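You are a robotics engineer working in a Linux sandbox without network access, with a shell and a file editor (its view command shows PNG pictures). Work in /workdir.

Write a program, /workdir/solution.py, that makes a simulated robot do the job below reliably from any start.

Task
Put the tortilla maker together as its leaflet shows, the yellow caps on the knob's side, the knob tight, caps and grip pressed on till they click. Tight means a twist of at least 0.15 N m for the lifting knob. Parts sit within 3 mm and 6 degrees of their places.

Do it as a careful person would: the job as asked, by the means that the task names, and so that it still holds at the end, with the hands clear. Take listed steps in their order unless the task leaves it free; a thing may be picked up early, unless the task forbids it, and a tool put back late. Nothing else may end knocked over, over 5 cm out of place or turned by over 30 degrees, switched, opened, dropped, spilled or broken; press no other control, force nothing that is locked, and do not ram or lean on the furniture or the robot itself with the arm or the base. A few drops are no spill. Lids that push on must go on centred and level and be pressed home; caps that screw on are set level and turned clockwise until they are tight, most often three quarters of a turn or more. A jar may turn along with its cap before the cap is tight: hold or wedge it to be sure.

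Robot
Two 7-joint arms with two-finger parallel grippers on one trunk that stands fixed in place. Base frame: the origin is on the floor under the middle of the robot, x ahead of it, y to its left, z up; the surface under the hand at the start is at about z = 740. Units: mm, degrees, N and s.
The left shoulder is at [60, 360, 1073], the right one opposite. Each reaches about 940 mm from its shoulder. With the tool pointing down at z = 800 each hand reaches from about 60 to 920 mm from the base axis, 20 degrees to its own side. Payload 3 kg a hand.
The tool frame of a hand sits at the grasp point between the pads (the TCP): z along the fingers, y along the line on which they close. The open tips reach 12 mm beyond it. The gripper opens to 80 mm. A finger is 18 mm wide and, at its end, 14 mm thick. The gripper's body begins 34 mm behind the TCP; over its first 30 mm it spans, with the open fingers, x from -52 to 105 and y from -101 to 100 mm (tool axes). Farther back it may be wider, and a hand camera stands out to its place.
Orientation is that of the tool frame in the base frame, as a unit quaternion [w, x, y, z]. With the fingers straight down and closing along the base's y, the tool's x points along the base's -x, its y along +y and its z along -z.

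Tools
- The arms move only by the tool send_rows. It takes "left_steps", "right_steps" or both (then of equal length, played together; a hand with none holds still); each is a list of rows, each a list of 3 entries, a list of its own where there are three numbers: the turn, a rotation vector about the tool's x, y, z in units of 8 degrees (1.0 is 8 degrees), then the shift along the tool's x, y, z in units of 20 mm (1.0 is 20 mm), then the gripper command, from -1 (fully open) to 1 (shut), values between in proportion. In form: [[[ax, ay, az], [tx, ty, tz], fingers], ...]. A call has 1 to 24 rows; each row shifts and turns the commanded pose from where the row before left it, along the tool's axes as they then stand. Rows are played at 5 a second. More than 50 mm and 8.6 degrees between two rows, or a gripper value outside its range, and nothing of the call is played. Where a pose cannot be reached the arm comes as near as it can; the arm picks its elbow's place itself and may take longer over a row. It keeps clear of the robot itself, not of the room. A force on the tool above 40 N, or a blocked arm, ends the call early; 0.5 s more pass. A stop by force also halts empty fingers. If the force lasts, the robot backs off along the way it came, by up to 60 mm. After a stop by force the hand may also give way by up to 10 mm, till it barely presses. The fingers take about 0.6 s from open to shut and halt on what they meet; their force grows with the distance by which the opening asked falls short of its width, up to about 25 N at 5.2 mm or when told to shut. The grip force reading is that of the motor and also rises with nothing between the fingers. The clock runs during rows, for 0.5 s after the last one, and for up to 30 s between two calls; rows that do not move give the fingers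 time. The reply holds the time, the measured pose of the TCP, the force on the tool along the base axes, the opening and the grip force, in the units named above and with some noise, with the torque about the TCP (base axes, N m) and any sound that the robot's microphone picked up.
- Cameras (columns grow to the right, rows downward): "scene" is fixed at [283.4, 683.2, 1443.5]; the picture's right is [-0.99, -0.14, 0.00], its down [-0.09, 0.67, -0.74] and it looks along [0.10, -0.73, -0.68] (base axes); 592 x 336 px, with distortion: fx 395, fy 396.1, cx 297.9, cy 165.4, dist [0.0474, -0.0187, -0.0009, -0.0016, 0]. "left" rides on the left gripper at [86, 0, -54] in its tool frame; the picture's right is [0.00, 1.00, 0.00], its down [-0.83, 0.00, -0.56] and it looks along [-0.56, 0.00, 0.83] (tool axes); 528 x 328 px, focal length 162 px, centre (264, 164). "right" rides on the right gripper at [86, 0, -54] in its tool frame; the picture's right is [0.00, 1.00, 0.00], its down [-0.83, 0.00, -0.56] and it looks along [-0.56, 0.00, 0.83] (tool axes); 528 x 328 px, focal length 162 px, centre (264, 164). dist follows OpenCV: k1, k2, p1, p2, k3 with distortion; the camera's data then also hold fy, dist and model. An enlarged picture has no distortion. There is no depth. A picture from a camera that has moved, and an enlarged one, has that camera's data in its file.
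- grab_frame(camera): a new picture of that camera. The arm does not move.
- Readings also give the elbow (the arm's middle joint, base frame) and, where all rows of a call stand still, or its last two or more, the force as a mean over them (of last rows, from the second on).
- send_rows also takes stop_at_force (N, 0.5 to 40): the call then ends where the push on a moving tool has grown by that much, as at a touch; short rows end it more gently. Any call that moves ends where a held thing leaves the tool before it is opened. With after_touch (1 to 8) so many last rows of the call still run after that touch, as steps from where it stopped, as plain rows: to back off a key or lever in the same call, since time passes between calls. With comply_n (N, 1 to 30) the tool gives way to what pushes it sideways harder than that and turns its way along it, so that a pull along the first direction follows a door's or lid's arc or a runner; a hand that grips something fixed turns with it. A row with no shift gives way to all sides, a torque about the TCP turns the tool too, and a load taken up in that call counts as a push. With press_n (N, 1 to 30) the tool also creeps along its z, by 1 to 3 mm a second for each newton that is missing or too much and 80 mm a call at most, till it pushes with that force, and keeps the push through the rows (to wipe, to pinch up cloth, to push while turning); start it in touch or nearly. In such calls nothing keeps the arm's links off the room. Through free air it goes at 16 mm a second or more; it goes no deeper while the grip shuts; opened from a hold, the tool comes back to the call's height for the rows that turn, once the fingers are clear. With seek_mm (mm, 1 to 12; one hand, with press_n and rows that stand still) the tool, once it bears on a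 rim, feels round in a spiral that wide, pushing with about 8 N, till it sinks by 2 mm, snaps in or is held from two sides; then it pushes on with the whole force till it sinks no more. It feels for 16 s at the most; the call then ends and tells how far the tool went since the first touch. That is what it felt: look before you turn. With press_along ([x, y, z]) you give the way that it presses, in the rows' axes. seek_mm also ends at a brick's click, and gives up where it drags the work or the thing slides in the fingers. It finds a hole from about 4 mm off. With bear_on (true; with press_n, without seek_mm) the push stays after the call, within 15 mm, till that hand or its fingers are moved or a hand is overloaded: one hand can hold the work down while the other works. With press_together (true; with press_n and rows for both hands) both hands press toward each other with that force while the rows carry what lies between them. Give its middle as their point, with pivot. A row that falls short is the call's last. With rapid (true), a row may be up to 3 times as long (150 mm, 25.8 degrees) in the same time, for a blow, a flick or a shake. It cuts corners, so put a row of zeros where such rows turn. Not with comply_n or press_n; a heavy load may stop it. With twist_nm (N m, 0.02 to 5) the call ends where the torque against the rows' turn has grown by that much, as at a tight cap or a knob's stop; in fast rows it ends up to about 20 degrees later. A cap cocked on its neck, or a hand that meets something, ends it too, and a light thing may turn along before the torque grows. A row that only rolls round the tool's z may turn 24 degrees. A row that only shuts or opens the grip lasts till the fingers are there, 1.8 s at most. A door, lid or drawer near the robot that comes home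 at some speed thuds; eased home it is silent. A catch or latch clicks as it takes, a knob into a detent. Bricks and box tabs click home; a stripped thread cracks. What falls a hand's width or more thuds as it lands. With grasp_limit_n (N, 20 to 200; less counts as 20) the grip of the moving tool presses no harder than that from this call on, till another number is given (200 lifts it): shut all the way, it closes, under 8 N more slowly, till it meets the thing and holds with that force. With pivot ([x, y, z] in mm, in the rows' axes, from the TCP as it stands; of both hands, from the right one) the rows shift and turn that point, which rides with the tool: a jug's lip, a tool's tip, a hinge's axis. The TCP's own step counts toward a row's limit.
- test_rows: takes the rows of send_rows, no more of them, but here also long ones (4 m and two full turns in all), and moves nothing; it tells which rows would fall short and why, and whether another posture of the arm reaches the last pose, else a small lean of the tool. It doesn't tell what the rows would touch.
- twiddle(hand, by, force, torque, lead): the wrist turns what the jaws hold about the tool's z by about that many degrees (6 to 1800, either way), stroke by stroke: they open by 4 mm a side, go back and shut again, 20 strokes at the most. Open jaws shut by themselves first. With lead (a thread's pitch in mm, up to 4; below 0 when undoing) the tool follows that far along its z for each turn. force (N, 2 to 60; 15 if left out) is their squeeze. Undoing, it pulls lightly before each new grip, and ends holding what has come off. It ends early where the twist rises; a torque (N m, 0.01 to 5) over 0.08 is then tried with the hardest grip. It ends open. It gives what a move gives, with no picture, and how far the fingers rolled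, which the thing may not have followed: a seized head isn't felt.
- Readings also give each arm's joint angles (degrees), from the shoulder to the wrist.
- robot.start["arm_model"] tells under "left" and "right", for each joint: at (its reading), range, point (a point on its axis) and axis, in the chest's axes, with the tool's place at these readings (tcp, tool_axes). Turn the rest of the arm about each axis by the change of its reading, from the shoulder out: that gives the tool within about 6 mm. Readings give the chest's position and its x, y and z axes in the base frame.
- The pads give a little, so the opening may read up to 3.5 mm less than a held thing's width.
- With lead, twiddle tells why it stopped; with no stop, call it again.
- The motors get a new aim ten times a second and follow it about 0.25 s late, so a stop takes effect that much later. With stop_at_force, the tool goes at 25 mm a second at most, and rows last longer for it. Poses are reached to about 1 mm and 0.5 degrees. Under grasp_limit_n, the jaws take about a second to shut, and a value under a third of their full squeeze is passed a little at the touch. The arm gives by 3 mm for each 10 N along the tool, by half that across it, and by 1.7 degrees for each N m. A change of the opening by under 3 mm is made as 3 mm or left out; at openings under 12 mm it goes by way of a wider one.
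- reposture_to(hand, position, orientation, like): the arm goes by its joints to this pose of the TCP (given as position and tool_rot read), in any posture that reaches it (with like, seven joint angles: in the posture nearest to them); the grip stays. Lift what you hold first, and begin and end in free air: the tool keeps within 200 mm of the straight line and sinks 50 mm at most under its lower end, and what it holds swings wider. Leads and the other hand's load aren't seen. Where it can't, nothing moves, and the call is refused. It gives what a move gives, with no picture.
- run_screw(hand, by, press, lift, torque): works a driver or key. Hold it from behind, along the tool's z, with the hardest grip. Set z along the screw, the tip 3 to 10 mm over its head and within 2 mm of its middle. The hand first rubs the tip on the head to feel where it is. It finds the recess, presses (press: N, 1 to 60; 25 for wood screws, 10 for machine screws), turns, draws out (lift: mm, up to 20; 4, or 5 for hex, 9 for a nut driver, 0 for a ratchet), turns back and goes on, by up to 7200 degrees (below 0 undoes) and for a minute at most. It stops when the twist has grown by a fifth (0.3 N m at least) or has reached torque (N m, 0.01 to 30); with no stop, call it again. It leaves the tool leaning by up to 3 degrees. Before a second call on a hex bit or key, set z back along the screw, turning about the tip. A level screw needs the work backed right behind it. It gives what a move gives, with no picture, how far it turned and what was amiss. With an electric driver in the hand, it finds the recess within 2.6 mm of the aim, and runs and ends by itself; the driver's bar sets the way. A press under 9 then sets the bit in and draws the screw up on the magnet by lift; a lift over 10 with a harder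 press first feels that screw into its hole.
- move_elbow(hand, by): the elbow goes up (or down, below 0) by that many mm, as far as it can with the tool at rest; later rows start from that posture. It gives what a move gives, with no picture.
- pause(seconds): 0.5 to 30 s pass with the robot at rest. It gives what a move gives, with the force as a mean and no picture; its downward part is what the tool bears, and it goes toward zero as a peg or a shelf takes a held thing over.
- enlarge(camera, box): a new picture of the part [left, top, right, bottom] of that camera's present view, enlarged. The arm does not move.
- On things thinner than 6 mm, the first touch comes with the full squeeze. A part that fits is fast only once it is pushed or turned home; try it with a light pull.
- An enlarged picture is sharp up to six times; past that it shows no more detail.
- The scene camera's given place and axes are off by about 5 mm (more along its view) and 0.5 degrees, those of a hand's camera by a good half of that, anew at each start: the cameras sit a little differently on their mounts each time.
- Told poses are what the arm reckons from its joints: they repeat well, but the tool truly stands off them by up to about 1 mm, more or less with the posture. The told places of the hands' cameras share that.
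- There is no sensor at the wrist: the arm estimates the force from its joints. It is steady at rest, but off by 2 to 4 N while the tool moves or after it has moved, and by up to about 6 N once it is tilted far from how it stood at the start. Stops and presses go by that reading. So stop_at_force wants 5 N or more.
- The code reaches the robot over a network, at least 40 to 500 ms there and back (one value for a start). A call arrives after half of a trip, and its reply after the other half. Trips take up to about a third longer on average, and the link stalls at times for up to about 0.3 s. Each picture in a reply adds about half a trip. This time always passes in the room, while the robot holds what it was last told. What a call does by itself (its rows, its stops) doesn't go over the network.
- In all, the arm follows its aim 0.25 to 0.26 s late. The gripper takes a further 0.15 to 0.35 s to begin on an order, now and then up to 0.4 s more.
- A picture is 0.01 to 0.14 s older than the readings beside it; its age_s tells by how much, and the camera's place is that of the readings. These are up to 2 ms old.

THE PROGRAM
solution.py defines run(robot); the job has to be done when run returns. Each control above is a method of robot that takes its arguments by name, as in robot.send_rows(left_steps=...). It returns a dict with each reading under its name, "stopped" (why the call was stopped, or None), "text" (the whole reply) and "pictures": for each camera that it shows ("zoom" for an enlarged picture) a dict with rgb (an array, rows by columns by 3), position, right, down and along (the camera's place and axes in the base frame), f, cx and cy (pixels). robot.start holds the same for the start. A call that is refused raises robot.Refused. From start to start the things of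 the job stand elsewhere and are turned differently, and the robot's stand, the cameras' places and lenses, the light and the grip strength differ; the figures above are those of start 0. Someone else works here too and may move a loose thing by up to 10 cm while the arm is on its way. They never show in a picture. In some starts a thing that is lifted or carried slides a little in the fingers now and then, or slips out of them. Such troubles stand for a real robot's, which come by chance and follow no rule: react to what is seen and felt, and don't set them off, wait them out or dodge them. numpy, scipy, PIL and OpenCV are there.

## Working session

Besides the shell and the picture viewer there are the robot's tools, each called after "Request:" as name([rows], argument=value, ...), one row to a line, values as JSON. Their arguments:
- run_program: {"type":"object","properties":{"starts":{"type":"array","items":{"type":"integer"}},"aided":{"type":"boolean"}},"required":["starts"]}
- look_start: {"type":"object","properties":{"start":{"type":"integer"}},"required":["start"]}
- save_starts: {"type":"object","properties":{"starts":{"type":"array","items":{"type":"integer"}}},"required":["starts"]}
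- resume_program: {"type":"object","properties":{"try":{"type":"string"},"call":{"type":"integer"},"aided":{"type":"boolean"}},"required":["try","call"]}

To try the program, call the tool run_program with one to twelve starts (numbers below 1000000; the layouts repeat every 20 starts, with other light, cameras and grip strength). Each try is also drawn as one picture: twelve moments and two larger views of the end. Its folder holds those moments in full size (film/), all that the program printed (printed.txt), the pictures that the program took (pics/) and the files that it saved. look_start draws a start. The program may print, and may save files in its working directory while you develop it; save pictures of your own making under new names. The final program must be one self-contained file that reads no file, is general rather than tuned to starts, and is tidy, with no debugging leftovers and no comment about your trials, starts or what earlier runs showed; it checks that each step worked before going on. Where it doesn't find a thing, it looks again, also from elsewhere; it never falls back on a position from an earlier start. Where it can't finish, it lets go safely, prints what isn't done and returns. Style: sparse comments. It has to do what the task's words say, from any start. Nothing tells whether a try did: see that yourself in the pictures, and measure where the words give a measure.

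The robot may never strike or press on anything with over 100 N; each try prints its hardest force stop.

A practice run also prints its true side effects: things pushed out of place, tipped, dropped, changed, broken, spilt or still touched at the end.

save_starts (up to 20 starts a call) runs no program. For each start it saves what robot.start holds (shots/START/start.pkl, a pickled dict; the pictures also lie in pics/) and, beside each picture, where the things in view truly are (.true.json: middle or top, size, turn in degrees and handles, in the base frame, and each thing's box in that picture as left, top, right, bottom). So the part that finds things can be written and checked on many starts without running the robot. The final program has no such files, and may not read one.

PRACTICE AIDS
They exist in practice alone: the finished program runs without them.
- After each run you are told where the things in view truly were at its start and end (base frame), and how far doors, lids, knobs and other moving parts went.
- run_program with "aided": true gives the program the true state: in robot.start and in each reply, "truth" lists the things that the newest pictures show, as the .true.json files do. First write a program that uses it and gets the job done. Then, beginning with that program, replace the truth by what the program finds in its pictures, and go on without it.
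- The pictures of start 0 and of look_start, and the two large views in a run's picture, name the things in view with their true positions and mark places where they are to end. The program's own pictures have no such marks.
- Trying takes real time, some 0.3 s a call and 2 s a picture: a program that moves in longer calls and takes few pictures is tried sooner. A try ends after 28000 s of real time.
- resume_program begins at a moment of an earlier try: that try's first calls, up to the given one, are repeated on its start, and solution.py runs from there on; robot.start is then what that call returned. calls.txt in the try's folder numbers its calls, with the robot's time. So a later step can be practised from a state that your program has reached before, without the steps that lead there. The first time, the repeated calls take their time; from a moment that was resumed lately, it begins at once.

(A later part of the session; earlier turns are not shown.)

```bash
cd /workdir && cat src/f_arm.py src/g_look.py
```

```text
# ---------------------------------------------------------------- an arm

class Lost(Failed):
    """The held part has left the fingers."""


class World:
    """The link to the robot, its newest readings and the things that it knows of."""

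    def __init__(self, robot):
        self.robot = robot
        self.state = dict(robot.start)
        self.things = []
        self.area = None
        self.heard = ""
        self.arms = {side: Arm(self, side) for side in HANDS}

    def call(self, control, **arguments):
        reply = getattr(self.robot, control)(**arguments)
        self.state.update(reply)
        self.heard += reply["text"]
        for arm in self.arms.values():
            if arm.held and arm.gap < 2.5:
                thing, arm.held = arm.held, None
                thing.pose = arm.pose @ arm.hold
                arm.aim = arm.pose
                raise Lost(f"the {thing.kind} slipped out of the fingers")
        return reply

    def play(self, paths, **options):
        """Sends each arm through its poses. Returns why it stopped early, if it did."""
        for first in range(0, max(map(len, paths.values())), 24):
            steps = {arm.side + "_steps": arm.rows(path[first:first + 24]) for arm, path in paths.items()}
            stopped = self.call("send_rows", **steps, **options)["stopped"]
            if stopped or "press_n" in options:
                for arm in paths:
                    arm.aim = arm.pose
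                return stopped
        return None

    def all(self, kind):
        return [t for t in self.things if t.kind == kind]

    def around(self, ignore=()):
        held = [arm.held for arm in self.arms.values()]
        return [t for t in self.things if t not in held and t not in ignore]

    def loose(self, kind):
        return [t for t in self.all(kind) if not t.seated]

    @property
    def base(self):
        return self.all("base")[0]

    @property
    def assembly(self):
        return [t for t in self.things if t.seated or t.kind == "base"]

    def carry(self, move):
        for thing in self.assembly:
            thing.pose = move @ thing.pose

    def clearance(self, points, radii=0.0, ignore=()):
        return min([float((points[:, 2] - radii).min()) - TABLE] + [t.clearance(points, radii) for t in self.around(ignore)])


class Arm:
    def __init__(self, world, side):
        self.world, self.side = world, side
        start = world.state
        self.chain = Chain(start["arm_model"][side], frame(start["chest position"], start["chest axes"]))
        self.aim = self.pose
        self.opening = 80.0
        self.held = self.hold = self.entry = self.tint = None
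        self.told_mount = self.mount = inv(self.pose) @ told_pose(start["pictures"][side])
        self.wide = start["pictures"][side]
        self.home = pinch((390, 370 * SIDE[side], TABLE + 300))
        self.home_joints = self.chain.solve(self.home)[0]

    def read(self, name):
        return np.array(self.world.state[f"{self.side}_{name}"], float)

    @property
    def pose(self):
        T = shift(self.read("position"))
        T[:3, :3] = Rotation.from_quat(np.roll(self.read("tool_rot"), -1)).as_matrix()
        return T

    @property
    def gap(self):
        return float(self.read("finger_gap"))

    @property
    def other(self):
        return self.world.arms[OTHER[self.side]]

    def rows(self, path):
        rows = []
        for T in path:
            step, self.aim = inv(self.aim) @ T, T
            rows.append([(rotvec(step) / 8).tolist(), (step[:3, 3] / 20).tolist(), 1 - self.opening / 40])
        return rows

    def path(self, T, speed):
        count = max(distance(self.aim, T) / (speed / 5), angle(self.aim, T) / 7, 1)
        return between(self.aim, T, int(np.ceil(count)))

    def line(self, T, speed=150, **options):
        return self.world.play({self: self.path(T, speed)}, **options)

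    def go(self, T, speed=150, **options):
        """A straight move that must not meet anything."""
        stopped = self.line(T, speed, **options)
        if stopped or distance(self.pose, T) > 8 or angle(self.pose, T) > 4:
            self.aim = self.pose
            raise Failed(f"the {self.side} arm did not arrive ({stopped})")

    def rest(self, rows=1):
        self.world.play({self: [self.aim] * rows})

    def fingers(self, opening):
        if opening != self.opening:
            self.opening = float(opening)
            self.rest()

    def links(self, q):
        """Balls that cover the wrist and the forearm."""
        T, elbow, wrist = self.chain.forward(q)
        centres = np.vstack([apply(T, [(0, 0, -150), (0, 0, -200), (0, 0, -250)]), np.linspace(wrist, elbow, 7)])
        return centres, np.array([48] * 3 + [72] * 7)

    def room(self, T, opening, q=None, ignore=()):
        """How far the hand at T, and the arm at q, stay from everything on the table."""
        room = self.world.clearance(apply(T, hand_shape(round(opening)).skin), ignore=ignore)
        return room if q is None else min(room, self.world.clearance(*self.links(q), ignore=ignore))

    def effort(self, T, opening, ignore=(), beside=None):
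        """How awkward and how tight the pose is; infinite where it can't be taken."""
        q, cost = self.chain.solve(T, passes=1)
        if q is None or self.apart(q, self.other.home_joints if beside is None else beside) < 10:
            return np.inf
        cost += max(0, -SIDE[self.side] * T[1, 3]) / 100
        pieces = hand_shape(round(opening)).pieces
        for points, radii in ((apply(T, np.vstack(pieces[:6])), 0), (apply(T, np.vstack(pieces[6:])), 2), self.links(q)):
            room = self.world.clearance(points, radii, ignore)
            if room < 0.8:
                return np.inf
            cost += 3 / room
        return cost

    def apart(self, q, other_q):
        """The room between the two arms."""
        tools, balls = [], []
        for arm, joints in ((self, q), (self.other, other_q)):
            tools.append(Thing("hand", arm.chain.forward(joints)[0], hand_shape(30)))
            balls.append(arm.links(joints))
        (a, ra), (b, rb) = balls
        return min((np.linalg.norm(a[:, None] - b, axis=2) - ra[:, None] - rb).min(), tools[0].clearance(b, rb),
                   tools[1].clearance(a, ra), tools[0].clearance(tools[1].points[::3]))

    def is_free(self, q0, q1):
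        """Whether the way from one posture to the other, by the joints or straight, clears everything."""
        count = int(np.abs(q1 - q0).max() / 2.5) + 2
        straight = np.linspace(*(self.chain.forward(q)[0][:3, 3] for q in (q0, q1)), count)
        for q, point in zip(np.linspace(q0, q1, count), straight):
            swung = self.chain.forward(q)[0]
            for T in (swung, shift(point - swung[:3, 3]) @ swung):
                if self.room(T, self.gap, q) < 14 or self.held and self.world.clearance(apply(T @ self.hold, self.held.shape.skin)) < 14:
                    return False
            if self.apart(q, self.other.read("joint angles")) < 14:
                return False
        return True

    def route(self, T):
        """How far to go up first, the postures to swing through, and how far to come down to T."""
        goal, now = self.chain.solve(T)[0], self.read("joint angles")
        if goal is None:
            raise Failed(f"a place is out of the {self.side} arm's reach")
        lifts = (0, 25, 50, 80, 120, 170, 230)
        starts = {h: self.chain.solve(raised(self.aim, h), now)[0] if h else now for h in lifts}
        ends = {h: self.chain.solve(raised(T, h), goal)[0] for h in lifts}
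        ups, downs = ([h for h, q in postures.items() if q is not None and self.is_free(q, q)] for postures in (starts, ends))
        for detour, (up, down) in itertools.product((False, True), sorted(itertools.product(ups, downs), key=sum)):
            stops = [np.r_[self.home_joints[:6], (starts[up][6] + ends[down][6]) / 2]] * detour + [ends[down]]
            if all(self.is_free(a, b) for a, b in zip([starts[up]] + stops, stops)):
                return up, stops, down
        raise Failed(f"no free way for the {self.side} arm")

    def travel(self, T):
        up, stops, down = self.route(T)
        while up:
            self.go(raised(self.aim, up))
            up, stops, down = self.route(T)
        for q in stops[:-1]:
            self.swing(self.chain.forward(q)[0], q)
        self.swing(raised(T, down), stops[-1])
        if down:
            self.go(T, 100)

    def swing(self, T, q):
        quaternion = np.roll(Rotation.from_matrix(T[:3, :3]).as_quat(), 1)
        try:
            stopped = self.world.call("reposture_to", hand=self.side, position=T[:3, 3].tolist(),
                                      orientation=quaternion.tolist(), like=q.tolist())["stopped"]
        except self.world.robot.Refused:
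            now, start, path = self.read("joint angles"), self.aim, []
            for pose in [self.chain.forward(p)[0] for p in np.linspace(now, q, 12)[1:-1]] + [T]:
                path += self.path(pose, 150)
                self.aim = pose
            self.aim = start
            stopped = self.world.play({self: path})
        self.aim = T
        if stopped or distance(self.pose, T) > 8 or angle(self.pose, T) > 4:
            self.aim = self.pose
            raise Failed(f"the {self.side} arm did not arrive ({stopped})")

    def park(self):
        if distance(self.aim, self.home) > 30:
            self.travel(self.home)

    def picture(self, points=None, box=None):
        """The camera's picture, enlarged to a box or to what holds the points (tool frame)."""
        size = np.array(self.wide["rgb"].shape[1::-1])
        if box is None:
            uv = np.clip(View(self.wide, self.mount).project(points), 0, size)
            half = size / 2 * np.clip(((np.ptp(uv, axis=0) + 12) / size).max(), 1 / 6, 1)
            middle = np.clip((uv.min(0) + uv.max(0)) / 2, half, size - half)
            box = np.r_[middle - half, middle + half] / np.tile(size, 2)
        pixels = [int(round(v)) for v in np.tile(size, 2) * box]
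        return self.world.robot.enlarge(camera=self.side, box=pixels)["pictures"]["zoom"]

    def look(self, points=None, box=None):
        """A view of the points (base frame), or of a share of the whole picture."""
        picture = self.picture(None if points is None else apply(inv(self.pose), points), box)
        tool = told_pose(picture) @ inv(self.told_mount)
        view = View(picture, tool @ self.mount, Thing("hand", tool, hand_shape(round(self.gap))))
        view.tint = self.tint
        return view

    def calibrate(self):
        """Finds where the camera truly sits on the hand, from the finger pads at two openings."""
        shots = []
        for opening in (80, 26):
            self.fingers(opening)
            pads = pad_shape(self.gap)
            if not shots:
                view = View(self.picture([(0, -70, -15), (0, 70, 25)]), self.mount)
                moves = moves_about(self.mount, span(8, 1), span(8, 1), span(15, 1.5), 0, 0, 0)
                found = fit([view], pads, moves[np.argmax(sweep([view], pads, np.eye(4), moves, 0.6))],
                            (3, 3, 3, 0, 0, 1), (1.5, 1, 0.5), axes=self.mount)[0]
                self.mount = inv(found) @ self.mount
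            halves = np.array_split(pads.edges[:, :3], 2)
            shots += [(View(self.picture(half), self.mount), pads) for half in halves]
        x = np.zeros(6)
        moved = lambda v: self.mount @ motion(v) @ inv(self.mount)
        for reach in (1.2, 0.8, 0.5, 0.3, 0.25):
            traces = [t for view, pads in shots for t in trace_all([view], pads, moved(x), reach)]
            x = robust_step(lambda v: misses(traces, moved(v)), x, np.array([3, 3, 3, 0.5, 0.5, 0.5]), traces)
        if np.mean([support([view], pads, moved(x), tolerance=0.2) for view, pads in shots]) < 0.6:
            self.mount = self.told_mount
            raise Failed(f"the {self.side} camera does not show its fingers")
        self.mount = inv(moved(x)) @ self.mount


# ---------------------------------------------------------------- looking

TILES = [(x, y, x + 0.5, y + 0.5) for x in (0, 0.5) for y in (0, 0.4)]
STUBBY = ("short post", "tall post", "cap", "knob")
WANTED = [["leaflet"], ["liner"], ["base"], ["plate"], ["lever"], ["holder"], ["rest"],
          ["tall post", "short post"] * 2, ["grip"], ["knob"], ["cap"] * 2, ["pin"] * 2]


def scan(arm, sway):
    """Pictures of this arm's half of the table."""
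    views = []
    for far, y in ((False, 370), (False, 110), (True, 110), (True, 370)):
        x = np.clip(table_area(views)[0, 0] + 330, 540, 700) if far else 400
        arm.travel(pinch((x - sway, (y - sway) * SIDE[arm.side], TABLE + 320), 0, 12))
        arm.rest()
        views += [arm.look(box=box) for box in TILES]
        if arm.tint is None and len(views) > len(TILES):
            arm.tint = table_tint(views)
            for view in views:
                view.tint = arm.tint
    arm.park()
    return views


def identify(world, views, area, levels=(0,)):
    """Adds the things that are missing from the world, where the views show them."""
    for group in WANTED:
        while missing := [k for k in dict.fromkeys(group) if len(world.all(k)) < group.count(k)]:
            thing, score = max((search(views, k, world.around(), area, levels) for k in missing), key=lambda r: r[1])
            log("found", missing, thing and thing.kind, thing and thing.middle, score)  # DEV
            if score < 0.42:
                break
            world.things.append(thing)
            if thing.kind == "leaflet":
                area[1, 0] = world.area[1, 0] = min(area[1, 0], thing.pose[0, 3] + 90)
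            if thing.kind == "rest":
                world.things += [Thing(kind, thing.pose @ T) for kind, T in ON_REST if not world.all(kind)]


def survey(world, sway=0):
    for arm in world.arms.values():
        arm.park()
    views = [view for arm in world.arms.values() for view in scan(arm, sway)]
    dump_views(world, views)  # DEV
    world.things = [t for t in world.things if t.kind != "clutter"]
    if world.area is None:
        world.area = table_area(views) + [(8, 8), (0, 0)]
        wall = Shape().block((-400, -300, 0), (1500, -33, 2000), 2000)
        world.things.append(Thing("wall", shift(0, world.area[0, 1], 0), wall))
    else:
        forget_moved(world, views)
    identify(world, views, world.area.copy())
    identify(world, views, world.area.copy(), (6, 22, 44))
    world.things += clutter(views, world.around(), world.area)
    missing = [kind for group in WANTED[1:] for kind in group if len(world.all(kind)) < group.count(kind)]
    if missing:
        raise Failed(f"the {missing[0]} is nowhere to be seen")


def is_there(views, thing, known):
    """False where the views show other colours in the thing's place."""
    points = thing.points[::3]
    points = points + 0.3 * (points.mean(0) - points) if thing.kind != "pin" else apply(thing.pose, np.outer(span(5, 1) + 9, X))
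    screens, seen = screens_for(thing, known), []
    for view in views:
        uv = view.project(points)
        shown = view.inside(uv) & ~hidden(points, view.pose[:3, 3], view.screens, 4) & ~hidden(points, view.pose[:3, 3], screens)
        if shown.any():
            seen += view.mask(COLOUR[thing.kind])[tuple(uv[shown].round().astype(int).T[::-1])].tolist()
    return len(seen) < len(points) / 2 or np.mean(seen) > 0.6


def forget_moved(world, views, centre=None):
    parts = [t for t in world.around() if t.kind in GRASPS and not t.seated]
    gone = [t for t in parts if (centre is None or np.linalg.norm(t.middle - centre) < 260) and not is_there(views, t, world.around())]
    world.things = [t for t in world.things if t not in gone]
    log("gone", [t.kind for t in gone]) if gone else None  # DEV
    return gone


def peer(arm, point, height=130):
    """Brings the camera straight above a point."""
    poses = [pinch(point + height * Z, yaw, 20) @ shift(-arm.mount[:3, 3]) for yaw in range(0, 360, 30)]
    arm.travel(min(poses, key=lambda T: arm.effort(T, arm.opening) + angle(T, arm.aim) / 90))
    arm.rest()


def near(point, reach):
    return point + reach * np.vstack([np.eye(3), -np.eye(3)])


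def refit(world, views, thing, sigma=(3, 3, 2, 0.3, 0.3, 3), axes=None, start=None, known=None):
    """The thing's pose in close views, and how well they bear it out."""
    screens, reaches = screens_for(thing, known or world.things), (3, 1.5, 0.8, 0.5)
    start = thing.pose if start is None else start
    T, score = fit(views, thing.shape, start, sigma, reaches, screens, axes)
    if score < 0.7:
        wider = fit(views, thing.shape, start, 2 * np.array(sigma), (9, 6, 4) + reaches, screens, axes)
        T, score = max((T, score), wider, key=lambda r: r[1])
    show(world, views, thing, T, score, screens)  # DEV
    return T, score


def see_held(arm, views=None):
    """Measures how the part sits in the fingers. Its tilt is only taken up where it has clearly changed."""
    world, thing, freedom = arm.world, arm.held, (3, 1, 3, 1, 5, 1)
    views = views or [arm.look(apply(arm.pose @ arm.hold, thing.shape.skin))]
    tool = views[-1].hand.pose
    thing.pose = tool @ arm.hold
    T, score = refit(world, views, thing, freedom, tool)
    if score < 0.7:
        wide = views + [arm.look(np.vstack([near(point, 25) for point in thing.points[::9]]))]
        moves = moves_about(tool, span(14, 2), 0, span(14, 2), 0, span(60, 3), 0)
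        best = moves[np.argsort(-sweep(wide, thing.shape, thing.pose, moves, 1))[:3]]
        T, score = max([(T, score)] + [refit(world, wide, thing, freedom, tool, move @ thing.pose) for move in best], key=lambda r: r[1])
    if score < 0.45:
        raise Failed(f"the {thing.kind} does not sit in the fingers as it should")
    if thing.kind in STUBBY and angle(T, thing.pose) < 3:
        T = refit(world, views, thing, (3, 1, 3, 0, 0, 0), tool, shift(T[:3, 3] - thing.pose[:3, 3]) @ thing.pose)[0]
    thing.pose, arm.hold = T, inv(tool) @ T
```

```bash
cd /workdir && cat src/h_plan.py src/i_skill.py
```

```text
# ---------------------------------------------------------------- choosing grasps

# Where each part is pinched: the point, the yaws of the hand with the part's width there, and the pitches.
POST_SIDES = {0: 30, 90: 20, 180: 30, 270: 20}
GRASPS = {
    "liner": ((94.5, 0, 14), {90: 7, 270: 7}, span(30, 15)),
    "short post": ((0, 0, 54), POST_SIDES, span(90, 15)),
    "tall post": ((0, 0, 78), POST_SIDES, span(90, 15)),
    "plate": ((0, 3, 33), {90: 29.6, 270: 29.6}, span(30, 10)),
    "lever": ((0, 5, 12), {90: 30, 270: 30}, span(30, 10)),
    "pin": ((7, 0, 0), {0: 18}, span(20, 10)),
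    "cap": ((12.5, 0, 1.3), {180: 18}, span(20, 10)),
    "grip": ((32, 0, 0), {0: 26, 180: 26}, span(45, 15)),
    "knob": ((0, 0, 20), dict.fromkeys(range(0, 360, 30), 28), span(45, 15)),
}
SLACK = 8  # how much wider than a part the fingers open around it


@dataclasses.dataclass
class Grasp:
    arm: Arm
    tool: np.ndarray  # in the part's frame
    width: float
    cost: float
    goal: np.ndarray = None


@dataclasses.dataclass
class Task:
    """Where a part is to go, in the frame of the base."""
    kind: str
    seats: list
    entry: np.ndarray  # from the seat to where the part is clear of it
    joint: tuple = None  # the point of the part that the camera should see
    extra: object = None  # a further cost of a grasp at its goal
    filter: object = None  # whether a grasp will do at its goal


def level_roll(thing):
    """Rolls a round part's frame about its axis so that its z points as far up as it can."""
    if thing.kind in ("pin", "cap", "grip"):
        up = thing.pose[2, :3]
        thing.pose = thing.pose @ turn(X, np.degrees(np.arctan2(-up[1], up[2])))
    if thing.kind == "lever":
        thing.pose = max((thing.pose @ twin for twin in twins("lever")), key=lambda T: T[2, 2])


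def all_grasps(world, kind):
    point, widths, pitches = GRASPS[kind]
    return [Grasp(arm, backed(pinch(point, yaw, pitch), way), width, (pitch / 30) ** 2 + (way - 3) / 2.5)
            for arm in world.arms.values() for yaw, width in widths.items() for pitch in pitches for way in (3, 5.5, 8)]


def strain(grasp, pose, ignore=()):
    """The effort of holding a part that is at this pose, and of getting to and from it."""
    T = pose @ grasp.tool
    if T[2, 2] > -0.45 or abs(T[2, 1]) > 0.55:
        return np.inf
    cost = grasp.arm.effort(T, grasp.width + SLACK, ignore)
    if np.isfinite(cost):
        cost += 0.3 * grasp.arm.effort(raised(backed(T, 25), 25), grasp.width + SLACK, ignore)
    return cost + (lean(T[:3, 2], -Z) / 40) ** 2


def picks(world, thing):
    level_roll(thing)
    options = [dataclasses.replace(g, cost=g.cost + strain(g, thing.pose)) for g in all_grasps(world, thing.kind)]
    return sorted((g for g in options if np.isfinite(g.cost)), key=lambda g: g.cost)


def easiest(world, thing):
    """The best grasp on a part that stays where it is; a hand that is near it is preferred."""
    grasps = picks(world, thing)
    if not grasps:
        raise Failed(f"no way to take hold of the {thing.kind}")
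    return min(grasps, key=lambda g: g.cost + distance(g.arm.aim, thing.pose) / 100)


def placing_cost(world, task, thing, grasp, goal):
    T, entry = goal @ grasp.tool, shift(world.base.pose[:3, :3] @ task.entry)
    if lean(T[:3, 2], -Z) > 33 or task.filter and not task.filter(grasp, goal):
        return np.inf
    cost = strain(grasp, goal, [thing])
    if np.isinf(cost) or np.isinf(strain(grasp, entry @ goal, [thing])):
        return np.inf
    if task.joint is not None:
        screens = [s for t in world.assembly for s in t.solids]
        cost += 4 * hidden(apply(goal, [task.joint]), (T @ grasp.arm.mount)[:3, 3], screens)[0]
    return cost + (task.extra(grasp, goal) if task.extra else 0)


def cheapest(grasps, goals, price):
    best = None
    for grasp, goal in itertools.product(grasps, goals):
        if best and grasp.cost > best.cost:
            break
        cost = grasp.cost + price(grasp, goal)
        if cost < (best.cost if best else np.inf):
            best = dataclasses.replace(grasp, cost=cost, goal=goal)
    return best


def plan_placing(world, task, thing, grasps):
    return cheapest(grasps, [world.base.pose @ seat for seat in task.seats], functools.partial(placing_cost, world, task, thing))


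def free_spots(world, thing):
    """Places on the bare table, the roomiest and most central first."""
    (x0, y0), (x1, _) = world.area
    spots = np.array([(x, y, TABLE + 2) for x in np.arange(x0 + 50, x1 - 150, 25) for y in np.arange(y0 + 100, 350, 25)])
    room = clearances(spots, [s for t in world.around([thing]) for s in t.solids]) - np.linalg.norm(thing.shape.hi - thing.shape.lo) / 2
    worth = np.minimum(room, 60) - 0.15 * np.linalg.norm(spots[:, :2] - (480, 0), axis=1)
    chosen = []
    for k in np.argsort(-worth):
        if room[k] > 12 and all(np.linalg.norm(spots[k] - spot) > 90 for spot in chosen):
            chosen.append(spots[k])
    return [spot - 2 * Z for spot in chosen[:6]]


def plan_stopover(world, task, thing, grasps):
    """A way to set the part down so that it can then be taken to a goal."""
    onward = [p for g in all_grasps(world, thing.kind) if task and g.cost < 4.5 and (p := plan_placing(world, task, thing, [g]))]
    best, lowest = None, np.inf
    for spot in free_spots(world, thing):
        for stance, yaw in itertools.product(range(3 if "post" in thing.kind else 1), range(0, 360, 30)):
            pose = shift(spot) @ turn(Z, yaw) @ probes(thing.kind, stance)[0]
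            first = cheapest(grasps[:16], [pose], lambda g, goal: strain(g, goal, [thing]))
            if first and first.cost < lowest:
                cost = first.cost + min([g.cost + strain(g, pose, [thing]) for g in onward] + [40])
                if cost < lowest:
                    best, lowest = first, cost
        if lowest < 25:
            break
    return best


# ---------------------------------------------------------------- handling parts

def inspect(arm, thing):
    """Measures a loose part from close by, and makes sure that it and its neighbours are where they were."""
    world = arm.world
    arm.rest()
    if forget_moved(world, [arm.look(box=(0, 0, 1, 1))], thing.middle):
        raise Failed("something has been moved")
    views = [arm.look(thing.points)]
    fits = [refit(world, views, thing, (3, 3, 0.7, 0.5, 0.5, 3), start=thing.pose @ other)
            for other in [UPRIGHT] + LOOKALIKES.get(thing.kind, [])]
    T, score = max([(fits[0][0], fits[0][1] + 0.02)] + fits[1:], key=lambda r: r[1])
    if score < 0.45:
        world.things.remove(thing)
        raise Failed(f"the {thing.kind} is not where it was")
    same, thing.pose = alike(thing.kind, T, thing.pose, 5, 7), T
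    if not same:
        raise Failed(f"the {thing.kind} lies differently")


def close_on(thing, grasp, loose=True):
    arm = grasp.arm
    log("take", thing.kind, arm.side, thing.middle, grasp.cost, rotvec(grasp.tool))  # DEV
    arm.other.park()
    arm.fingers(grasp.width + SLACK)
    arm.travel(raised(backed(thing.pose @ grasp.tool, 25), 25))
    if loose:
        inspect(arm, thing)
    arm.go(backed(thing.pose @ grasp.tool, 25), 60)
    left = advance(arm, 25 * arm.aim[:3, 2], 9, 25)
    if left > 1.2 and advance(arm, left * arm.aim[:3, 2], 9, 8) > 3:
        raise Failed(f"the fingers meet something beside the {thing.kind}")
    arm.fingers(0)
    log("closed", arm.gap, arm.read("grasp_force"), arm.read("force"))  # DEV
    if not -4 < arm.gap - grasp.width < 2:
        raise Failed(f"the fingers missed the {thing.kind}")


def take(thing, grasp):
    arm = grasp.arm
    close_on(thing, grasp)
    arm.held, arm.hold, arm.entry = thing, inv(arm.aim) @ thing.pose, None
    arm.go(raised(arm.aim, 30), 50)
    arm.rest()
    see_held(arm)


def release(arm, width):
    thing, arm.held = arm.held, None
    if thing:
        thing.pose = arm.pose @ arm.hold
    arm.fingers(width + SLACK)
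    arm.go(backed(arm.aim, 25), 60)
    arm.go(raised(arm.aim, 25), 100)


def see_base(world, views, sigma=(3, 3, 2, 0.3, 0.3, 3)):
    """Measures the base with all that is on it."""
    base, whole = world.base, Shape()
    for thing in world.assembly:
        if thing is base or "post" in thing.kind:
            whole.join(thing.shape, inv(base.pose) @ thing.pose)
    others = [t for t in world.things if t is not base and not (t.seated and "post" in t.kind)]
    T, score = refit(world, views, Thing("base", base.pose, whole), sigma, known=others)
    if score < 0.45:
        raise Failed("the base is not where it was")
    world.carry(T @ inv(base.pose))


def align(arm, seat, gap, focus=None, anchor=None):
    """Brings the held part to the gap before its seat, seeing both in the same pictures.

    anchor is the mating part, a point on it, and where that point belongs on the base."""
    world, thing = arm.world, arm.held
    for _ in range(5):
        arm.rest()
        thing.pose = arm.pose @ arm.hold
        close = [] if focus is None else [near(apply(thing.pose, focus), 26)]
        views = [arm.look(points) for points in [world.base.points, thing.points] + close]
        see_held(arm, views[1:])
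        see_base(world, views)
        goal = world.base.pose @ seat @ inv(arm.hold)
        if anchor:
            mate, point, place = anchor
            seen = refit(world, views, mate, (1, 1, 0, 0, 0, 0.3))[0]
            goal = shift(apply(seen, point) - apply(world.base.pose, place)) @ goal
            log("anchor", apply(inv(world.base.pose) @ seen, point) - place)  # DEV
        if arm.room(goal, arm.gap) < -0.5 or arm.chain.solve(goal, passes=1)[0] is None:
            raise Failed(f"the {thing.kind} has slid too far in the fingers")
        T = shift(world.base.pose[:3, :3] @ gap) @ goal
        settled = distance(T, arm.aim) < 1.3 and angle(T, arm.aim) < 1
        log("align", thing.kind, "daim", T[:3, 3] - arm.aim[:3, 3], angle(T, arm.aim), "hold", arm.hold[:3, 3], "base", world.base.pose[:3, 3], rotvec(world.base.pose))  # DEV
        arm.go(T, 30, stop_at_force=10)
        if settled:
            return
    raise Failed(f"the {thing.kind} does not hold still")


def advance(arm, way, force, speed=15):
    """Moves till the push has grown by the force. Returns how much of the way is left."""
    start = arm.pose
    offset = arm.aim @ inv(start)
    if arm.line(shift(way) @ arm.aim, speed, stop_at_force=force):
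        arm.aim = offset @ arm.pose
    left = float((start[:3, 3] + way - arm.pose[:3, 3]) @ unit(way))
    log("advance", way, "moved", arm.pose[:3, 3] - start[:3, 3], "left", left, arm.read("force"), bool(arm.world.state["stopped"]))  # DEV
    return left


def press(arm, direction, force, rows=4, **options):
    start = arm.pose  # DEV
    along = (direction @ arm.pose[:3, :3]).tolist()
    arm.world.play({arm: [arm.aim] * rows}, press_n=force, press_along=along, **options)
    log("press", options, "moved", arm.pose[:3, 3] - start[:3, 3], arm.read("force"), brief(arm.world.state))  # DEV


def check_seat(arm, thing, seat, limit=3.0, turn_limit=4.0):
    """Looks whether a part that has been let go lies in its seat."""
    world = arm.world
    arm.rest()
    views = [arm.look(world.base.points), arm.look(thing.points)]
    see_base(world, views)
    thing.pose, score = refit(world, views, thing, (2, 2, 2, 2, 2, 2))
    goal = world.base.pose @ seat
    thing.seated = False  # DEV
    log("check", thing.kind, score, apply(inv(world.base.pose), thing.middle) - apply(seat, thing.shape.middle), rotvec(inv(goal) @ thing.pose))  # DEV
    if score < 0.45 or not alike(thing.kind, thing.pose, goal, limit, turn_limit):
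        raise Failed(f"the {thing.kind} is not in its place")
    thing.seated = True


def set_down(arm, grasp):
    arm.travel(raised(grasp.goal, 25) @ inv(arm.hold))
    arm.rest()
    see_held(arm)
    arm.go(raised(grasp.goal, 6) @ inv(arm.hold), 40)
    advance(arm, -7.5 * Z, 6, 10)
    release(arm, grasp.width)


def fetch(world, task):
    """Picks up a part and brings it before one of its seats. Returns the grasp and that seat."""
    for _ in range(4):
        options = [(thing, picks(world, thing)) for thing in world.loose(task.kind)]
        plans = [(thing, plan) for thing, grasps in options if (plan := plan_placing(world, task, thing, grasps))]
        if plans:
            thing, grasp = min(plans, key=lambda p: p[1].cost)
            seat = inv(world.base.pose) @ grasp.goal
            take(thing, grasp)
            grasp.arm.travel(world.base.pose @ shift(task.entry) @ seat @ inv(grasp.arm.hold))
            grasp.arm.entry = grasp.arm.aim
            return grasp, seat
        thing, grasps = max(options, key=lambda o: len(o[1]), default=(None, None))
        grasp = grasps and plan_stopover(world, task, thing, grasps)
        if not grasp:
            break
        take(thing, grasp)
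        set_down(grasp.arm, grasp)
    raise Failed(f"no way to bring the {task.kind} to its place")
```

```bash
cd /workdir && cat src/d_vision.py src/e_find.py src/e_kin.py
```

```text
# ---------------------------------------------------------------- pictures and edge fits

def told_pose(picture):
    return frame(picture["position"], [picture["right"], picture["down"], picture["along"]])


def contrast(slope, dark_side):
    light = slope.mean(-1)
    strength = np.sqrt(light ** 2 + 2 * ((slope - light[..., None]) ** 2).sum(-1))
    return np.where(dark_side * light < 0, 0.25 * strength, strength)


class View:
    def __init__(self, picture, pose, hand=None):
        self.pose = pose
        self.hand = hand
        self.screens = hand.solids[:7] if hand else []
        self.tint = None  # the table's colour to this camera
        self.f = picture["f"]
        self.centre = np.array([picture["cx"], picture["cy"]]) - 0.5
        self.rgb = np.asarray(picture["rgb"])
        self.smooth = cv2.GaussianBlur(self.rgb.astype(np.float32), (0, 0), 0.7)

    def project(self, points):
        p = apply(inv(self.pose), points)
        return p[..., :2] / np.maximum(p[..., 2:], 1) * self.f + self.centre

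    def inside(self, uv, margin=2):
        return ((uv >= margin) & (uv <= np.array(self.rgb.shape[1::-1]) - 1 - margin)).all(-1)

    def cover(self, pieces, margin):
        """The pixels on which these convex sets of points fall."""
        mask = np.zeros(self.rgb.shape[:2], np.uint8)
        for points in pieces:
            points = points[apply(inv(self.pose), points)[:, 2] > 8]
            if len(points):
                cv2.fillConvexPoly(mask, cv2.convexHull(self.project(points).round().astype(np.int32)), 1)
        return cv2.dilate(mask, None, iterations=margin) > 0

    def chroma(self):
        return -np.diff(np.log(self.smooth + 3), axis=2)

    def mask(self, colour):
        warmth, yellowness = np.moveaxis(self.chroma - self.tint, 2, 0)
        redness, light = warmth - 0.52 * yellowness, self.smooth[..., 1]
        grey = (warmth + yellowness < -0.22) & (np.abs(redness) < 0.12)
        if colour == "shade":
            reach = int(self.f / 30) * 2 + 1
            return (light < 0.75 * cv2.morphologyEx(light, cv2.MORPH_CLOSE, np.ones((reach, reach)))) & ~grey & (np.abs(redness + 0.03) < 0.1)
        table = (np.abs(redness) < 0.07) & (np.abs(warmth + yellowness) < 0.17)
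        return {"table": table, "other": ~table | (light < 60),
                "walnut": (redness > 0.07) & (redness < 0.3), "red": redness > 0.35, "yellow": redness < -0.13,
                "white": grey & (light > 85), "steel": grey | (light < 60) & (warmth < 0.03),
                "vivid": np.abs(redness) > 0.09}[colour]

    def outline(self, shape, T, screens=()):
        """Rows and body-frame points of the shape's edges that show in this picture."""
        eye = self.pose[:3, 3]
        rows, points = shape.seen_from(apply(inv(T), eye))
        world = apply(T, points)
        keep = self.inside(self.project(world), 4)
        keep[keep] = ~hidden(world[keep], eye, self.screens + list(screens))
        return rows[keep], points[keep]

    def trace(self, shape, T, reach, screens=()):
        """Finds, across each visible edge and up to reach mm from it, the nearest strong step."""
        rows, points = self.outline(shape, T, screens)
        if not len(rows):
            return None
        edges = shape.edges[rows]
        world = apply(T, points)
        uv = self.project(world)
        run = self.project(apply(T, points + 0.1 * edges[:, 3:6])) - uv
        normal = unit(run)[:, ::-1] * (-1, 1)
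        size = apply(inv(self.pose), world)[:, 2] / self.f
        width = np.maximum(reach / size, 1.5)
        pitch = max(0.5, np.median(width) / 24)
        steps = np.arange(-int(width.max() / pitch) - 4, int(width.max() / pitch) + 5) * pitch
        spread = np.linspace(-10, 10, 5) * np.clip(size, 0.6, 2)[:, None]
        grid = uv[:, None, None] + spread[:, :, None, None] * run[:, None, None] + steps[:, None] * normal[:, None, None]
        strips = cv2.remap(self.smooth, grid.reshape(len(rows), -1, 2).astype(np.float32), None, cv2.INTER_LINEAR,
                           borderMode=cv2.BORDER_REPLICATE).reshape(len(rows), 5, -1, 3).mean(1)
        strips /= strips.mean(1, keepdims=True) + 25
        k = max(1, round(1 / pitch))
        slope, steps = strips[:, 2 * k:] - strips[:, :-2 * k], steps[k:-k]
        strength = contrast(slope, edges[:, 13:14])
        left, mid, right = strength[:, :-2], strength[:, 1:-1], strength[:, 2:]
        worth = np.sqrt(mid) * (mid >= left) * (mid > right) * np.exp(-(steps[1:-1] / width[:, None]) ** 2)
        pick = np.arange(len(rows)), worth.argmax(1)
        left, mid, right = left[pick], mid[pick], right[pick]
        offset = steps[1:-1][pick[1]] + pitch * np.clip((right - left) / (4 * mid - 2 * left - 2 * right + 1e-9), -1, 1)
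        sure = np.clip((mid - 0.025) / 0.075, 0, 1) * (worth.max(1) > 0.03)
        return {"view": self, "rows": rows, "points": points, "normal": normal, "size": size, "sure": sure,
                "weight": edges[:, 14], "found": uv + offset[:, None] * normal, "offset": offset, "width": width}


def sweep(views, shape, T, moves, blur, screens=()):
    """How well the edges of the shape at T fall on the pictures' edges after each of the moves."""
    total, count = np.zeros(len(moves)), 1e-9
    for view in views:
        rows, points = view.outline(shape, T, screens)
        if len(rows) < 6:
            continue
        thin = slice(None, None, len(rows) // 150 + 1)
        edges, world = shape.edges[rows][thin], apply(T, points[thin])
        sigma = blur * view.f / np.linalg.norm(world.mean(0) - view.pose[:3, 3])
        image = cv2.GaussianBlur(np.log(view.smooth + 25), (0, 0), max(sigma, 0.5))
        ends = np.stack([world, world + edges[:, 3:6] @ T[:3, :3].T])
        uv, ahead = view.project(np.einsum("mij,knj->kmni", moves[:, :3, :3], ends) + moves[:, None, :3, 3])
        across = unit(ahead - uv)[..., ::-1] * (-1, 1) * max(sigma, 1)
        a, b = (cv2.remap(image, (uv + s * across).astype(np.float32), None, cv2.INTER_LINEAR,
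                          borderMode=cv2.BORDER_REPLICATE) for s in (1, -1))
        strength = contrast(a - b, edges[:, 13]) * view.inside(uv)
        total += strength / (strength + 0.15) @ edges[:, 14]
        count += edges[:, 14].sum()
    return total / count


def moves_about(axes, *ranges):
    """All combinations of shifts along and turns about the axes."""
    v = np.stack(np.meshgrid(*ranges), -1).reshape(-1, 6)
    moves = np.tile(np.eye(4), (len(v), 1, 1))
    moves[:, :3, :3], moves[:, :3, 3] = Rotation.from_rotvec(v[:, 3:], degrees=True).as_matrix(), v[:, :3]
    return axes @ moves @ inv(axes)


def span(limit, step):
    return np.arange(-limit, limit + step / 2, step)


def misses(traces, T):
    """Distances, in pixels, from the shape's edges to the steps that were found."""
    return np.concatenate([np.sum((t["view"].project(apply(T, t["points"])) - t["found"]) * t["normal"], 1)
                           for t in traces])


def gather(traces, key):
    return np.concatenate([t[key] for t in traces])


def robust_step(residual, x, sigma, traces, rounds=4):
    """Gauss-Newton step with outliers faded out and a prior of spread sigma about zero."""
    r0 = residual(x)
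    free = np.flatnonzero(sigma)
    J = np.stack([(residual(x + 1e-3 * np.eye(len(x))[k]) - r0) / 1e-3 for k in free], 1)
    trust = gather(traces, "sure") * gather(traces, "weight")
    width = gather(traces, "width")
    prior = np.diag(1 / sigma[free] ** 2)
    dx = np.zeros(len(free))
    for scale in np.linspace(0.7, 0.3, rounds):
        w = trust / (1 + ((r0 + J @ dx) / (scale * width)) ** 2) ** 2 / np.maximum(1, width / 3) ** 2
        dx = -np.linalg.solve(J.T @ (J * w[:, None]) + prior, J.T @ (w * r0) + prior @ x[free])
    x = x.copy()
    x[free] += dx
    return x


def trace_all(views, shape, T, reach, screens=()):
    return [t for t in (v.trace(shape, T, reach, screens) for v in views) if t]


def support(views, shape, T, screens=(), tolerance=0.6):
    """The share of the shape's visible edges that the pictures bear out."""
    traces = trace_all(views, shape, T, 1.5 * tolerance, screens)
    if not traces or len(gather(traces, "rows")) < 8:
        return 0.0
    close = np.abs(gather(traces, "offset")) < np.maximum(tolerance / gather(traces, "size"), 1.0)
    return float(np.average(close * gather(traces, "sure"), weights=gather(traces, "weight")))


def fit(views, shape, T, sigma, reaches=(4, 2, 1, 0.5), screens=(), axes=None):
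    """Moves the shape onto its edges. sigma is its freedom along and about the axes (default: the base's)."""
    axes = shift(apply(T, shape.skin.mean(0))) if axes is None else axes
    rest = inv(axes) @ T
    x = np.zeros(6)
    for reach in reaches:
        traces = trace_all(views, shape, axes @ motion(x) @ rest, reach, screens)
        if traces:
            x = robust_step(lambda v: misses(traces, axes @ motion(v) @ rest), x, np.array(sigma, float), traces)
    T = axes @ motion(x) @ rest
    return T, support(views, shape, T, screens, max(0.6, 0.6 * reaches[-1]))


# ---------------------------------------------------------------- finding things

def table_tint(views):
    """The table's colour: the warmer half of the brighter half of what lies on its plane."""
    spots = np.stack(np.meshgrid(span(180, 12) + 650, span(480, 12), TABLE), -1).reshape(-1, 3)
    samples = []
    for view in views:
        uv = view.project(spots)
        u, v = uv[view.inside(uv)].round().astype(int).T
        if len(u) > 50:
            samples.append(view.chroma[v, u][view.smooth[v, u, 1] >= np.median(view.smooth[v, u, 1])])
    samples = np.vstack(samples)
    tint = np.median(samples[samples[:, 1] > np.median(samples[:, 1])], 0)
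    for _ in range(3):
        tint = samples[np.linalg.norm(samples - tint, axis=1) < 0.08].mean(0)
    return tint


COLOUR = {"base": "walnut", "plate": "walnut", "lever": "walnut", "tall post": "walnut", "short post": "walnut",
          "leaflet": "white", "liner": "white", "holder": "shade", "rest": "other", "grip": "red", "knob": "red",
          "cap": "yellow", "pin": "steel"}
UPRIGHT = np.eye(4)
POST_STANCES = [UPRIGHT, turn(Y, 90), turn(X, 90), turn(X, 180)]
STANCES = {"leaflet": [turn(Y, 30)], "lever": [UPRIGHT, turn(Y, 90)], "short post": POST_STANCES, "tall post": POST_STANCES,
           "cap": [UPRIGHT, turn(Y, 90), turn(Y, -90)], "grip": [UPRIGHT, turn(Y, -90)], "knob": [UPRIGHT, turn(Y, 74), turn(Y, 180)]}
LOOKALIKES = {"base": [turn(Z, 180)], "plate": [turn(Z, 180)], "liner": [turn(Z, a) for a in (90, 180, 270)],
              "lever": [shift(0, 7, 0) @ turn(Z, 180), shift(0, 31, 0) @ turn(Z, 180)],
              "short post": [shift(0, 0, 66) @ turn(X, 180)], "tall post": [shift(0, 0, 90) @ turn(X, 180)],
              "cap": [shift(17.4, 0, 0) @ turn(Z, 180)], "grip": [shift(57, 0, 0) @ turn(Z, 180)]}
REGION = np.array([(150, -660), (1100, 520)])
CELL = 4


def hull(views, colour, corner, size, known=(), cell=CELL, doubt=0.02):
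    """For each cell of a grid (z, x, y), the share of the views in which it has the colour."""
    hits, votes = np.zeros((2, size[2], size[0], size[1]), np.float32)
    for view in views:
        mask = view.mask(colour)
        explained = view.cover([p for t in known if colour in ("vivid", "other", COLOUR.get(t.kind)) for p in t.pieces], 2)
        screened = view.cover([p for t in known for p in t.pieces], 1)
        weight = np.where(explained, 0.05, np.where(screened & ~mask, 0.3, 1.0)) * ~view.cover(view.hand.pieces[:7], 5)
        layers = np.dstack([weight * np.where(explained, 0.4, mask), weight]).astype(np.float32)
        lens = np.array([(view.f, 0, view.centre[0]), (0, view.f, view.centre[1]), (0, 0, 1)]) @ inv(view.pose)[:3]
        for k in range(size[2]):
            to_pixels = np.c_[cell * lens[:, 1], cell * lens[:, 0], lens @ (*corner[:2], corner[2] + cell * k, 1)]
            warped = cv2.warpPerspective(layers, to_pixels, (size[1], size[0]), flags=cv2.INTER_NEAREST | cv2.WARP_INVERSE_MAP)
            hits[k] += warped[..., 0]
            votes[k] += warped[..., 1]
    return hits / (votes + doubt)


@functools.cache
def probes(kind, stance):
    """A stance set on the floor, and points that should and should not have the thing's colour."""
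    shape = SHAPES[kind]
    T = STANCES.get(kind, [UPRIGHT])[stance]
    if kind == "leaflet":
        foot = np.outer(span(205, 10), Y) + Z
        ends = np.array([(x, y, 1) for x in range(3, 20, 2) for y in (-200, 200)])
        return raised(T, 5), np.vstack([foot + 6 * X, ends]), np.vstack([foot - 6 * X, ends * (1, 1.15, 1)])
    if kind == "rest":
        loads = [(-81, -43), (-81, -3), (52, -43), (52, -3), (-20, 39), (20, 39)]
        gaps = [(x, y) for x in (-81, -20, 52) for y in (-23, 16, -62)] + [(85, -43), (85, -3), (-60, 39), (60, 39)]
        return T, *(np.array([(x + d, y + e, 16) for x, y in spots for d in (-4, 4) for e in (-3, 3)]) for spots in (loads, gaps))
    T = T @ shift(-shape.skin.mean(0))
    T = raised(T, -apply(T, shape.skin)[:, 2].min())
    if kind == "holder":
        holes = np.array([(x + dx, dy, 21) for x in (-72, -24, 24, 72) for dx in (-4, 4) for dy in (-7, 0, 7)])
        return T, holes, np.vstack([holes + 17 * X, holes - 17 * X])
    skin, solids = apply(T, shape.skin), shape.placed(T)
    points = np.random.default_rng(0).uniform(skin.min(0) - (9, 9, 0), skin.max(0) + 9, (40000, 3))
    gap, lateral = clearances(points, solids), clearances(points * (1, 1, 0), [p[np.abs(p[:, 2]) < 0.9] for p in solids])
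    return T, points[gap < -0.7][:160], points[(gap > 4) & (gap < 9) & (lateral > -10)][:160]


def alike(kind, A, B, shift_limit, turn_limit):
    shape = SHAPES[kind]
    if np.linalg.norm(apply(A, shape.middle) - apply(B, shape.middle)) > shift_limit:
        return False
    if kind in ROUND:
        return lean(A[:3, :3] @ ROUND[kind], B[:3, :3] @ ROUND[kind]) < turn_limit
    return min(angle(A @ twin, B) for twin in twins(kind)) < turn_limit


def guesses(grid, corner, kind, levels, count):
    """The poses at which the thing best fills the coloured cells."""
    shape = SHAPES[kind]
    large = np.linalg.norm(shape.hi - shape.lo) > 150
    pad = 60 if large else 20
    padded = np.pad(grid, ((0, 26), (pad, pad), (pad, pad)), "edge")
    strides = np.array(padded.strides)[[1, 2, 0]] // padded.itemsize
    yaws = span(40, 2) if kind == "leaflet" else range(0, 360, 4 if large else 15)
    found = []
    for stance, level in itertools.product(range(len(STANCES.get(kind, [UPRIGHT]))), levels):
        pose, inner, outer = probes(kind, stance)
        layer = grid[min(int((level + inner[:, 2].mean()) / CELL), len(grid) - 1)]
        cells = np.argwhere(cv2.dilate(layer, None, iterations=9 if kind in ("holder", "rest") else 1) > 0.55)
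        cells = cells[(cells % 2 == 0).all(1)] if large else cells
        for yaw in yaws if len(cells) else ():
            spun = shift(CELL / 2, CELL / 2, level) @ turn(Z, yaw)
            filled, spilt = (padded.ravel()[((cells + pad) @ strides[:2])[:, None] + (apply(spun, p) // CELL).astype(int) @ strides]
                             for p in (inner, outer))
            score = filled.mean(1) - 0.6 * spilt.mean(1)
            found += [(score[k], (*(corner[:2] + CELL * cells[k]), TABLE + level), yaw, pose) for k in np.argsort(-score)[:3]]
    best = []
    for score, place, yaw, pose in sorted(found, key=lambda f: -f[0]):
        if len(best) == count or score < 0.3 or best and score < best[0][0] - 0.15:
            break
        T = shift(place) @ turn(Z, yaw) @ pose
        if not any(alike(kind, T, U, 15, 25) for _, U in best):
            best.append((score, T))
    return best


def sharpest(views, thing, count=5):
    points = thing.points
    shares = [v.inside(v.project(points)).mean() for v in views]
    showing = [v for v, share in zip(views, shares) if share > 0.4 * max(shares)]
    return sorted(showing, key=lambda v: np.linalg.norm(v.pose[:3, 3] - thing.middle) / v.f)[:count]


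def screens_for(thing, known):
    return [s for t in known if t is not thing and t.kind in SHAPES and t.clearance(thing.points, cap=90) < 90 for s in t.solids]


def settle(views, thing, known):
    """Takes a rough pose to the best one near it. Returns how well that is borne out."""
    views, screens, shape = sharpest(views, thing), screens_for(thing, known), thing.shape
    large = np.linalg.norm(shape.hi - shape.lo) > 150
    slide = span(15, 3) if large else span(6, 2)
    moves = moves_about(shift(thing.middle), slide, slide, 0, 0, 0, span(2, 2) if large else span(14, 7))
    T = moves[np.argmax(sweep(views, shape, thing.pose, moves, 1.5, screens))] @ thing.pose
    results = [fit(views, shape, T, (6, 6, 1, 0.3, 0.3, 6), (4, 2, 1.2), screens)]
    if results[0][1] < 0.85 and thing.kind not in ("rest", "holder", "leaflet"):
        T, score = fit(views, shape, T, (6, 6, 6, 10, 10, 10), (6, 4, 3, 2, 1.2), screens)
        results.append((T, score - 0.04))
    thing.pose, score = max(results, key=lambda r: r[1])
    overlap = -min([t.clearance(thing.points) for t in known if t.kind in SHAPES] + [thing.points[:, 2].min() - TABLE])
    return score if overlap < 6 else 0.0


def search(views, kind, known, area, levels=(0,)):
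    """The likeliest thing of this kind in the area that is not yet known, and how sure that is."""
    corner = np.r_[area[0], TABLE + CELL / 2]
    height = max(levels) + (100 if kind in ("tall post", "short post", "grip") else 52)
    grid = hull(views, COLOUR[kind], corner, (np.r_[area[1] - area[0], height] // CELL).astype(int).tolist(), known)
    best, top, filled = None, 0.0, 0.0
    for filling, T in guesses(grid, corner, kind, levels, 12):
        thing = Thing(kind, T)
        score = settle(views, thing, known)
        if score + filling > top + filled:
            best, top, filled = thing, score, filling
        if top > 0.88:
            break
    for T in [best.pose @ other for other in LOOKALIKES.get(kind, ())] if best else ():
        thing = Thing(kind, T)
        score = settle(views, thing, known)
        if score > top:
            best, top = thing, score
    return best, top


def table_area(views):
    size = (np.ptp(REGION, axis=0) // CELL).tolist()
    top = hull(views, "table", np.r_[REGION[0], TABLE], size + [1])[0] > 0.5
    top = cv2.morphologyEx(top.astype(np.uint8), cv2.MORPH_OPEN, np.ones((5, 5)))
    rows = top.mean(1) > 0.25
    return np.array([REGION[0] + CELL * np.array([rows.argmax(), (top[rows].mean(0) > 0.15).argmax()]), REGION[1]])


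def clutter(views, known, area, cell=12):
    """Blocks around whatever else stands on the table."""
    corner = np.r_[area[0], TABLE + cell / 2]
    grid = hull(views, "vivid", corner, (np.ptp(area, axis=0) // cell).astype(int).tolist() + [12], known, cell, 1.0) > 0.72
    points = corner + cell * np.argwhere(grid & grid[:4].any(0))[:, [1, 2, 0]]
    points = points[clearances(points, [s for t in known for s in t.solids]) > 22]
    tiles = points[:, :2] // (4 * cell)
    groups = [points[(tiles == tile).all(1)] for tile in np.unique(tiles, axis=0)]
    shape = Shape()
    for group in (g for g in groups if len(g) > 3):
        shape.block((*(group.min(0)[:2] - cell / 2), TABLE), group.max(0) + cell / 2, 24)
    return [Thing("clutter", np.eye(4), shape)] if shape.solids else []


# ---------------------------------------------------------------- kinematics

def spin(v, axis, a):
    c, s = np.cos(a)[..., None], np.sin(a)[..., None]
    return v * c + np.cross(axis, v) * s + axis * (v @ axis)[..., None] * (1 - c)


def spin_angle(axis, u, v):
    return np.arctan2(np.cross(u, v) @ axis, np.sum(u * v, -1) - (u @ axis) * (v @ axis))


def two_spins(first, second, u, v, branch):
    """Angles about two crossing axes, taken in this order, that bring u to v."""
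    k = first @ second
    a, b = (u @ first - k * (v @ second)) / (1 - k * k), (v @ second - k * (u @ first)) / (1 - k * k)
    rest = (np.sum(u * u, -1) - a * a - b * b - 2 * a * b * k) / (1 - k * k)
    c = branch * np.sqrt(np.where(rest < 0, np.nan, rest))
    mid = a[..., None] * first + b[..., None] * second + c[..., None] * np.cross(first, second)
    return spin_angle(first, u, mid), spin_angle(second, mid, v)


class Chain:
    """Forward and inverse kinematics of one arm."""

    def __init__(self, model, chest):
        self.zero = np.array(model["at"])
        self.low, self.high = np.array(model["range"]).T
        self.points = apply(chest, model["point"])
        self.axes = unit(np.array(model["axis"]) @ chest[:3, :3].T)
        self.tool = chest @ frame(model["tcp"], model["tool_axes"])
        self.shoulder = self.points[0]

    def forward(self, q):
        """The tool's pose, the elbow and the wrist."""
        T, joints = np.eye(4), []
        for point, axis, a in zip(self.points, self.axes, q - self.zero):
            joints.append(apply(T, point))
            step = turn(axis, a)
            step[:3, 3] = point - step[:3, :3] @ point
            T = T @ step
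        return T @ self.tool, joints[3], joints[4]

    def postures(self, T, rolls):
        """Joint angles that reach T with the last joint at each of the rolls, and how awkward each is."""
        P, A = self.points, self.axes
        S, W = self.shoulder, P[4]
        if np.linalg.norm(T[:3, 3] - 207 * T[:3, 2] - S) > 810:
            return np.zeros((0, 7)), np.zeros(0)
        G = T @ inv(self.tool)
        t7, b1, b2 = (g.ravel() for g in np.meshgrid(np.radians(rolls - self.zero[6]), (1, -1), (1, -1)))
        seen = spin(apply(inv(G), S) - P[6], A[6], t7) + P[6] - W
        u, v = W - P[3], S - P[3]
        cosine = (u @ u + v @ v - np.sum(seen ** 2, 1)) / (2 * np.linalg.norm(u) * np.linalg.norm(v))
        folded = spin_angle(A[3], u, v)
        t4 = folded - np.sign(folded) * np.arccos(np.where(np.abs(cosine) > 1, np.nan, cosine))
        t6, t5 = two_spins(A[5], A[4], seen, spin(v, A[3], -t4) - u, b1)
        keep = np.isfinite(t5)
        t4, t5, t6, t7, b2 = (a[keep] for a in (t4, t5, t6, t7, b2))
        upper = np.array([A[2], A[3], -v])[:, None]
        for axis, t in zip(A[3:], (t4, t5, t6, t7)):
            upper = spin(upper, axis, -t)
        upper = upper @ G[:3, :3].T
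        t2, t1 = two_spins(A[1], A[0], A[2], upper[0], b2)
        t3 = spin_angle(A[2], A[3], spin(spin(upper[1], A[0], -t1), A[1], -t2))
        q = np.degrees(np.stack([t1, t2, t3, t4, t5, t6, t7], 1)) + self.zero
        q[:, :6] = (q[:, :6] + 180) % 360 - 180
        spare = np.minimum(q - self.low, self.high - q)
        spare[:, 3] = np.minimum(2 * spare[:, 3], q[:, 3] - 28)
        rise = upper[2][:, 2]
        cost = (np.sum(np.clip(1 - spare / 25, 0, None) ** 2, 1) * 4 + (q[:, 2] / 70) ** 2 + (q[:, 4] / 90) ** 2
                + 3 * upper[1][:, 2] ** 2)
        good = (spare.min(1) > 6) & (rise > 40) & (np.abs(q[:, [2, 4]]).max(1) < 105) & (np.abs(upper[1][:, 2]) < 0.75)
        return q[good], cost[good]

    def solve(self, T, near=None, passes=2):
        """The easiest posture for T, or the one closest to near, and how awkward it is."""
        rolls, best = np.arange(self.low[6], self.high[6], 2.0), (None, np.inf)
        for _ in range(passes):
            q, cost = self.postures(T, rolls)
            if not len(q):
                break
            k = np.argmin(cost if near is None else cost + np.sum(((q - near) / 30) ** 2, 1))
            best, rolls = (q[k], cost[k]), q[k, 6] + np.linspace(-2, 2, 81)
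        return best
```

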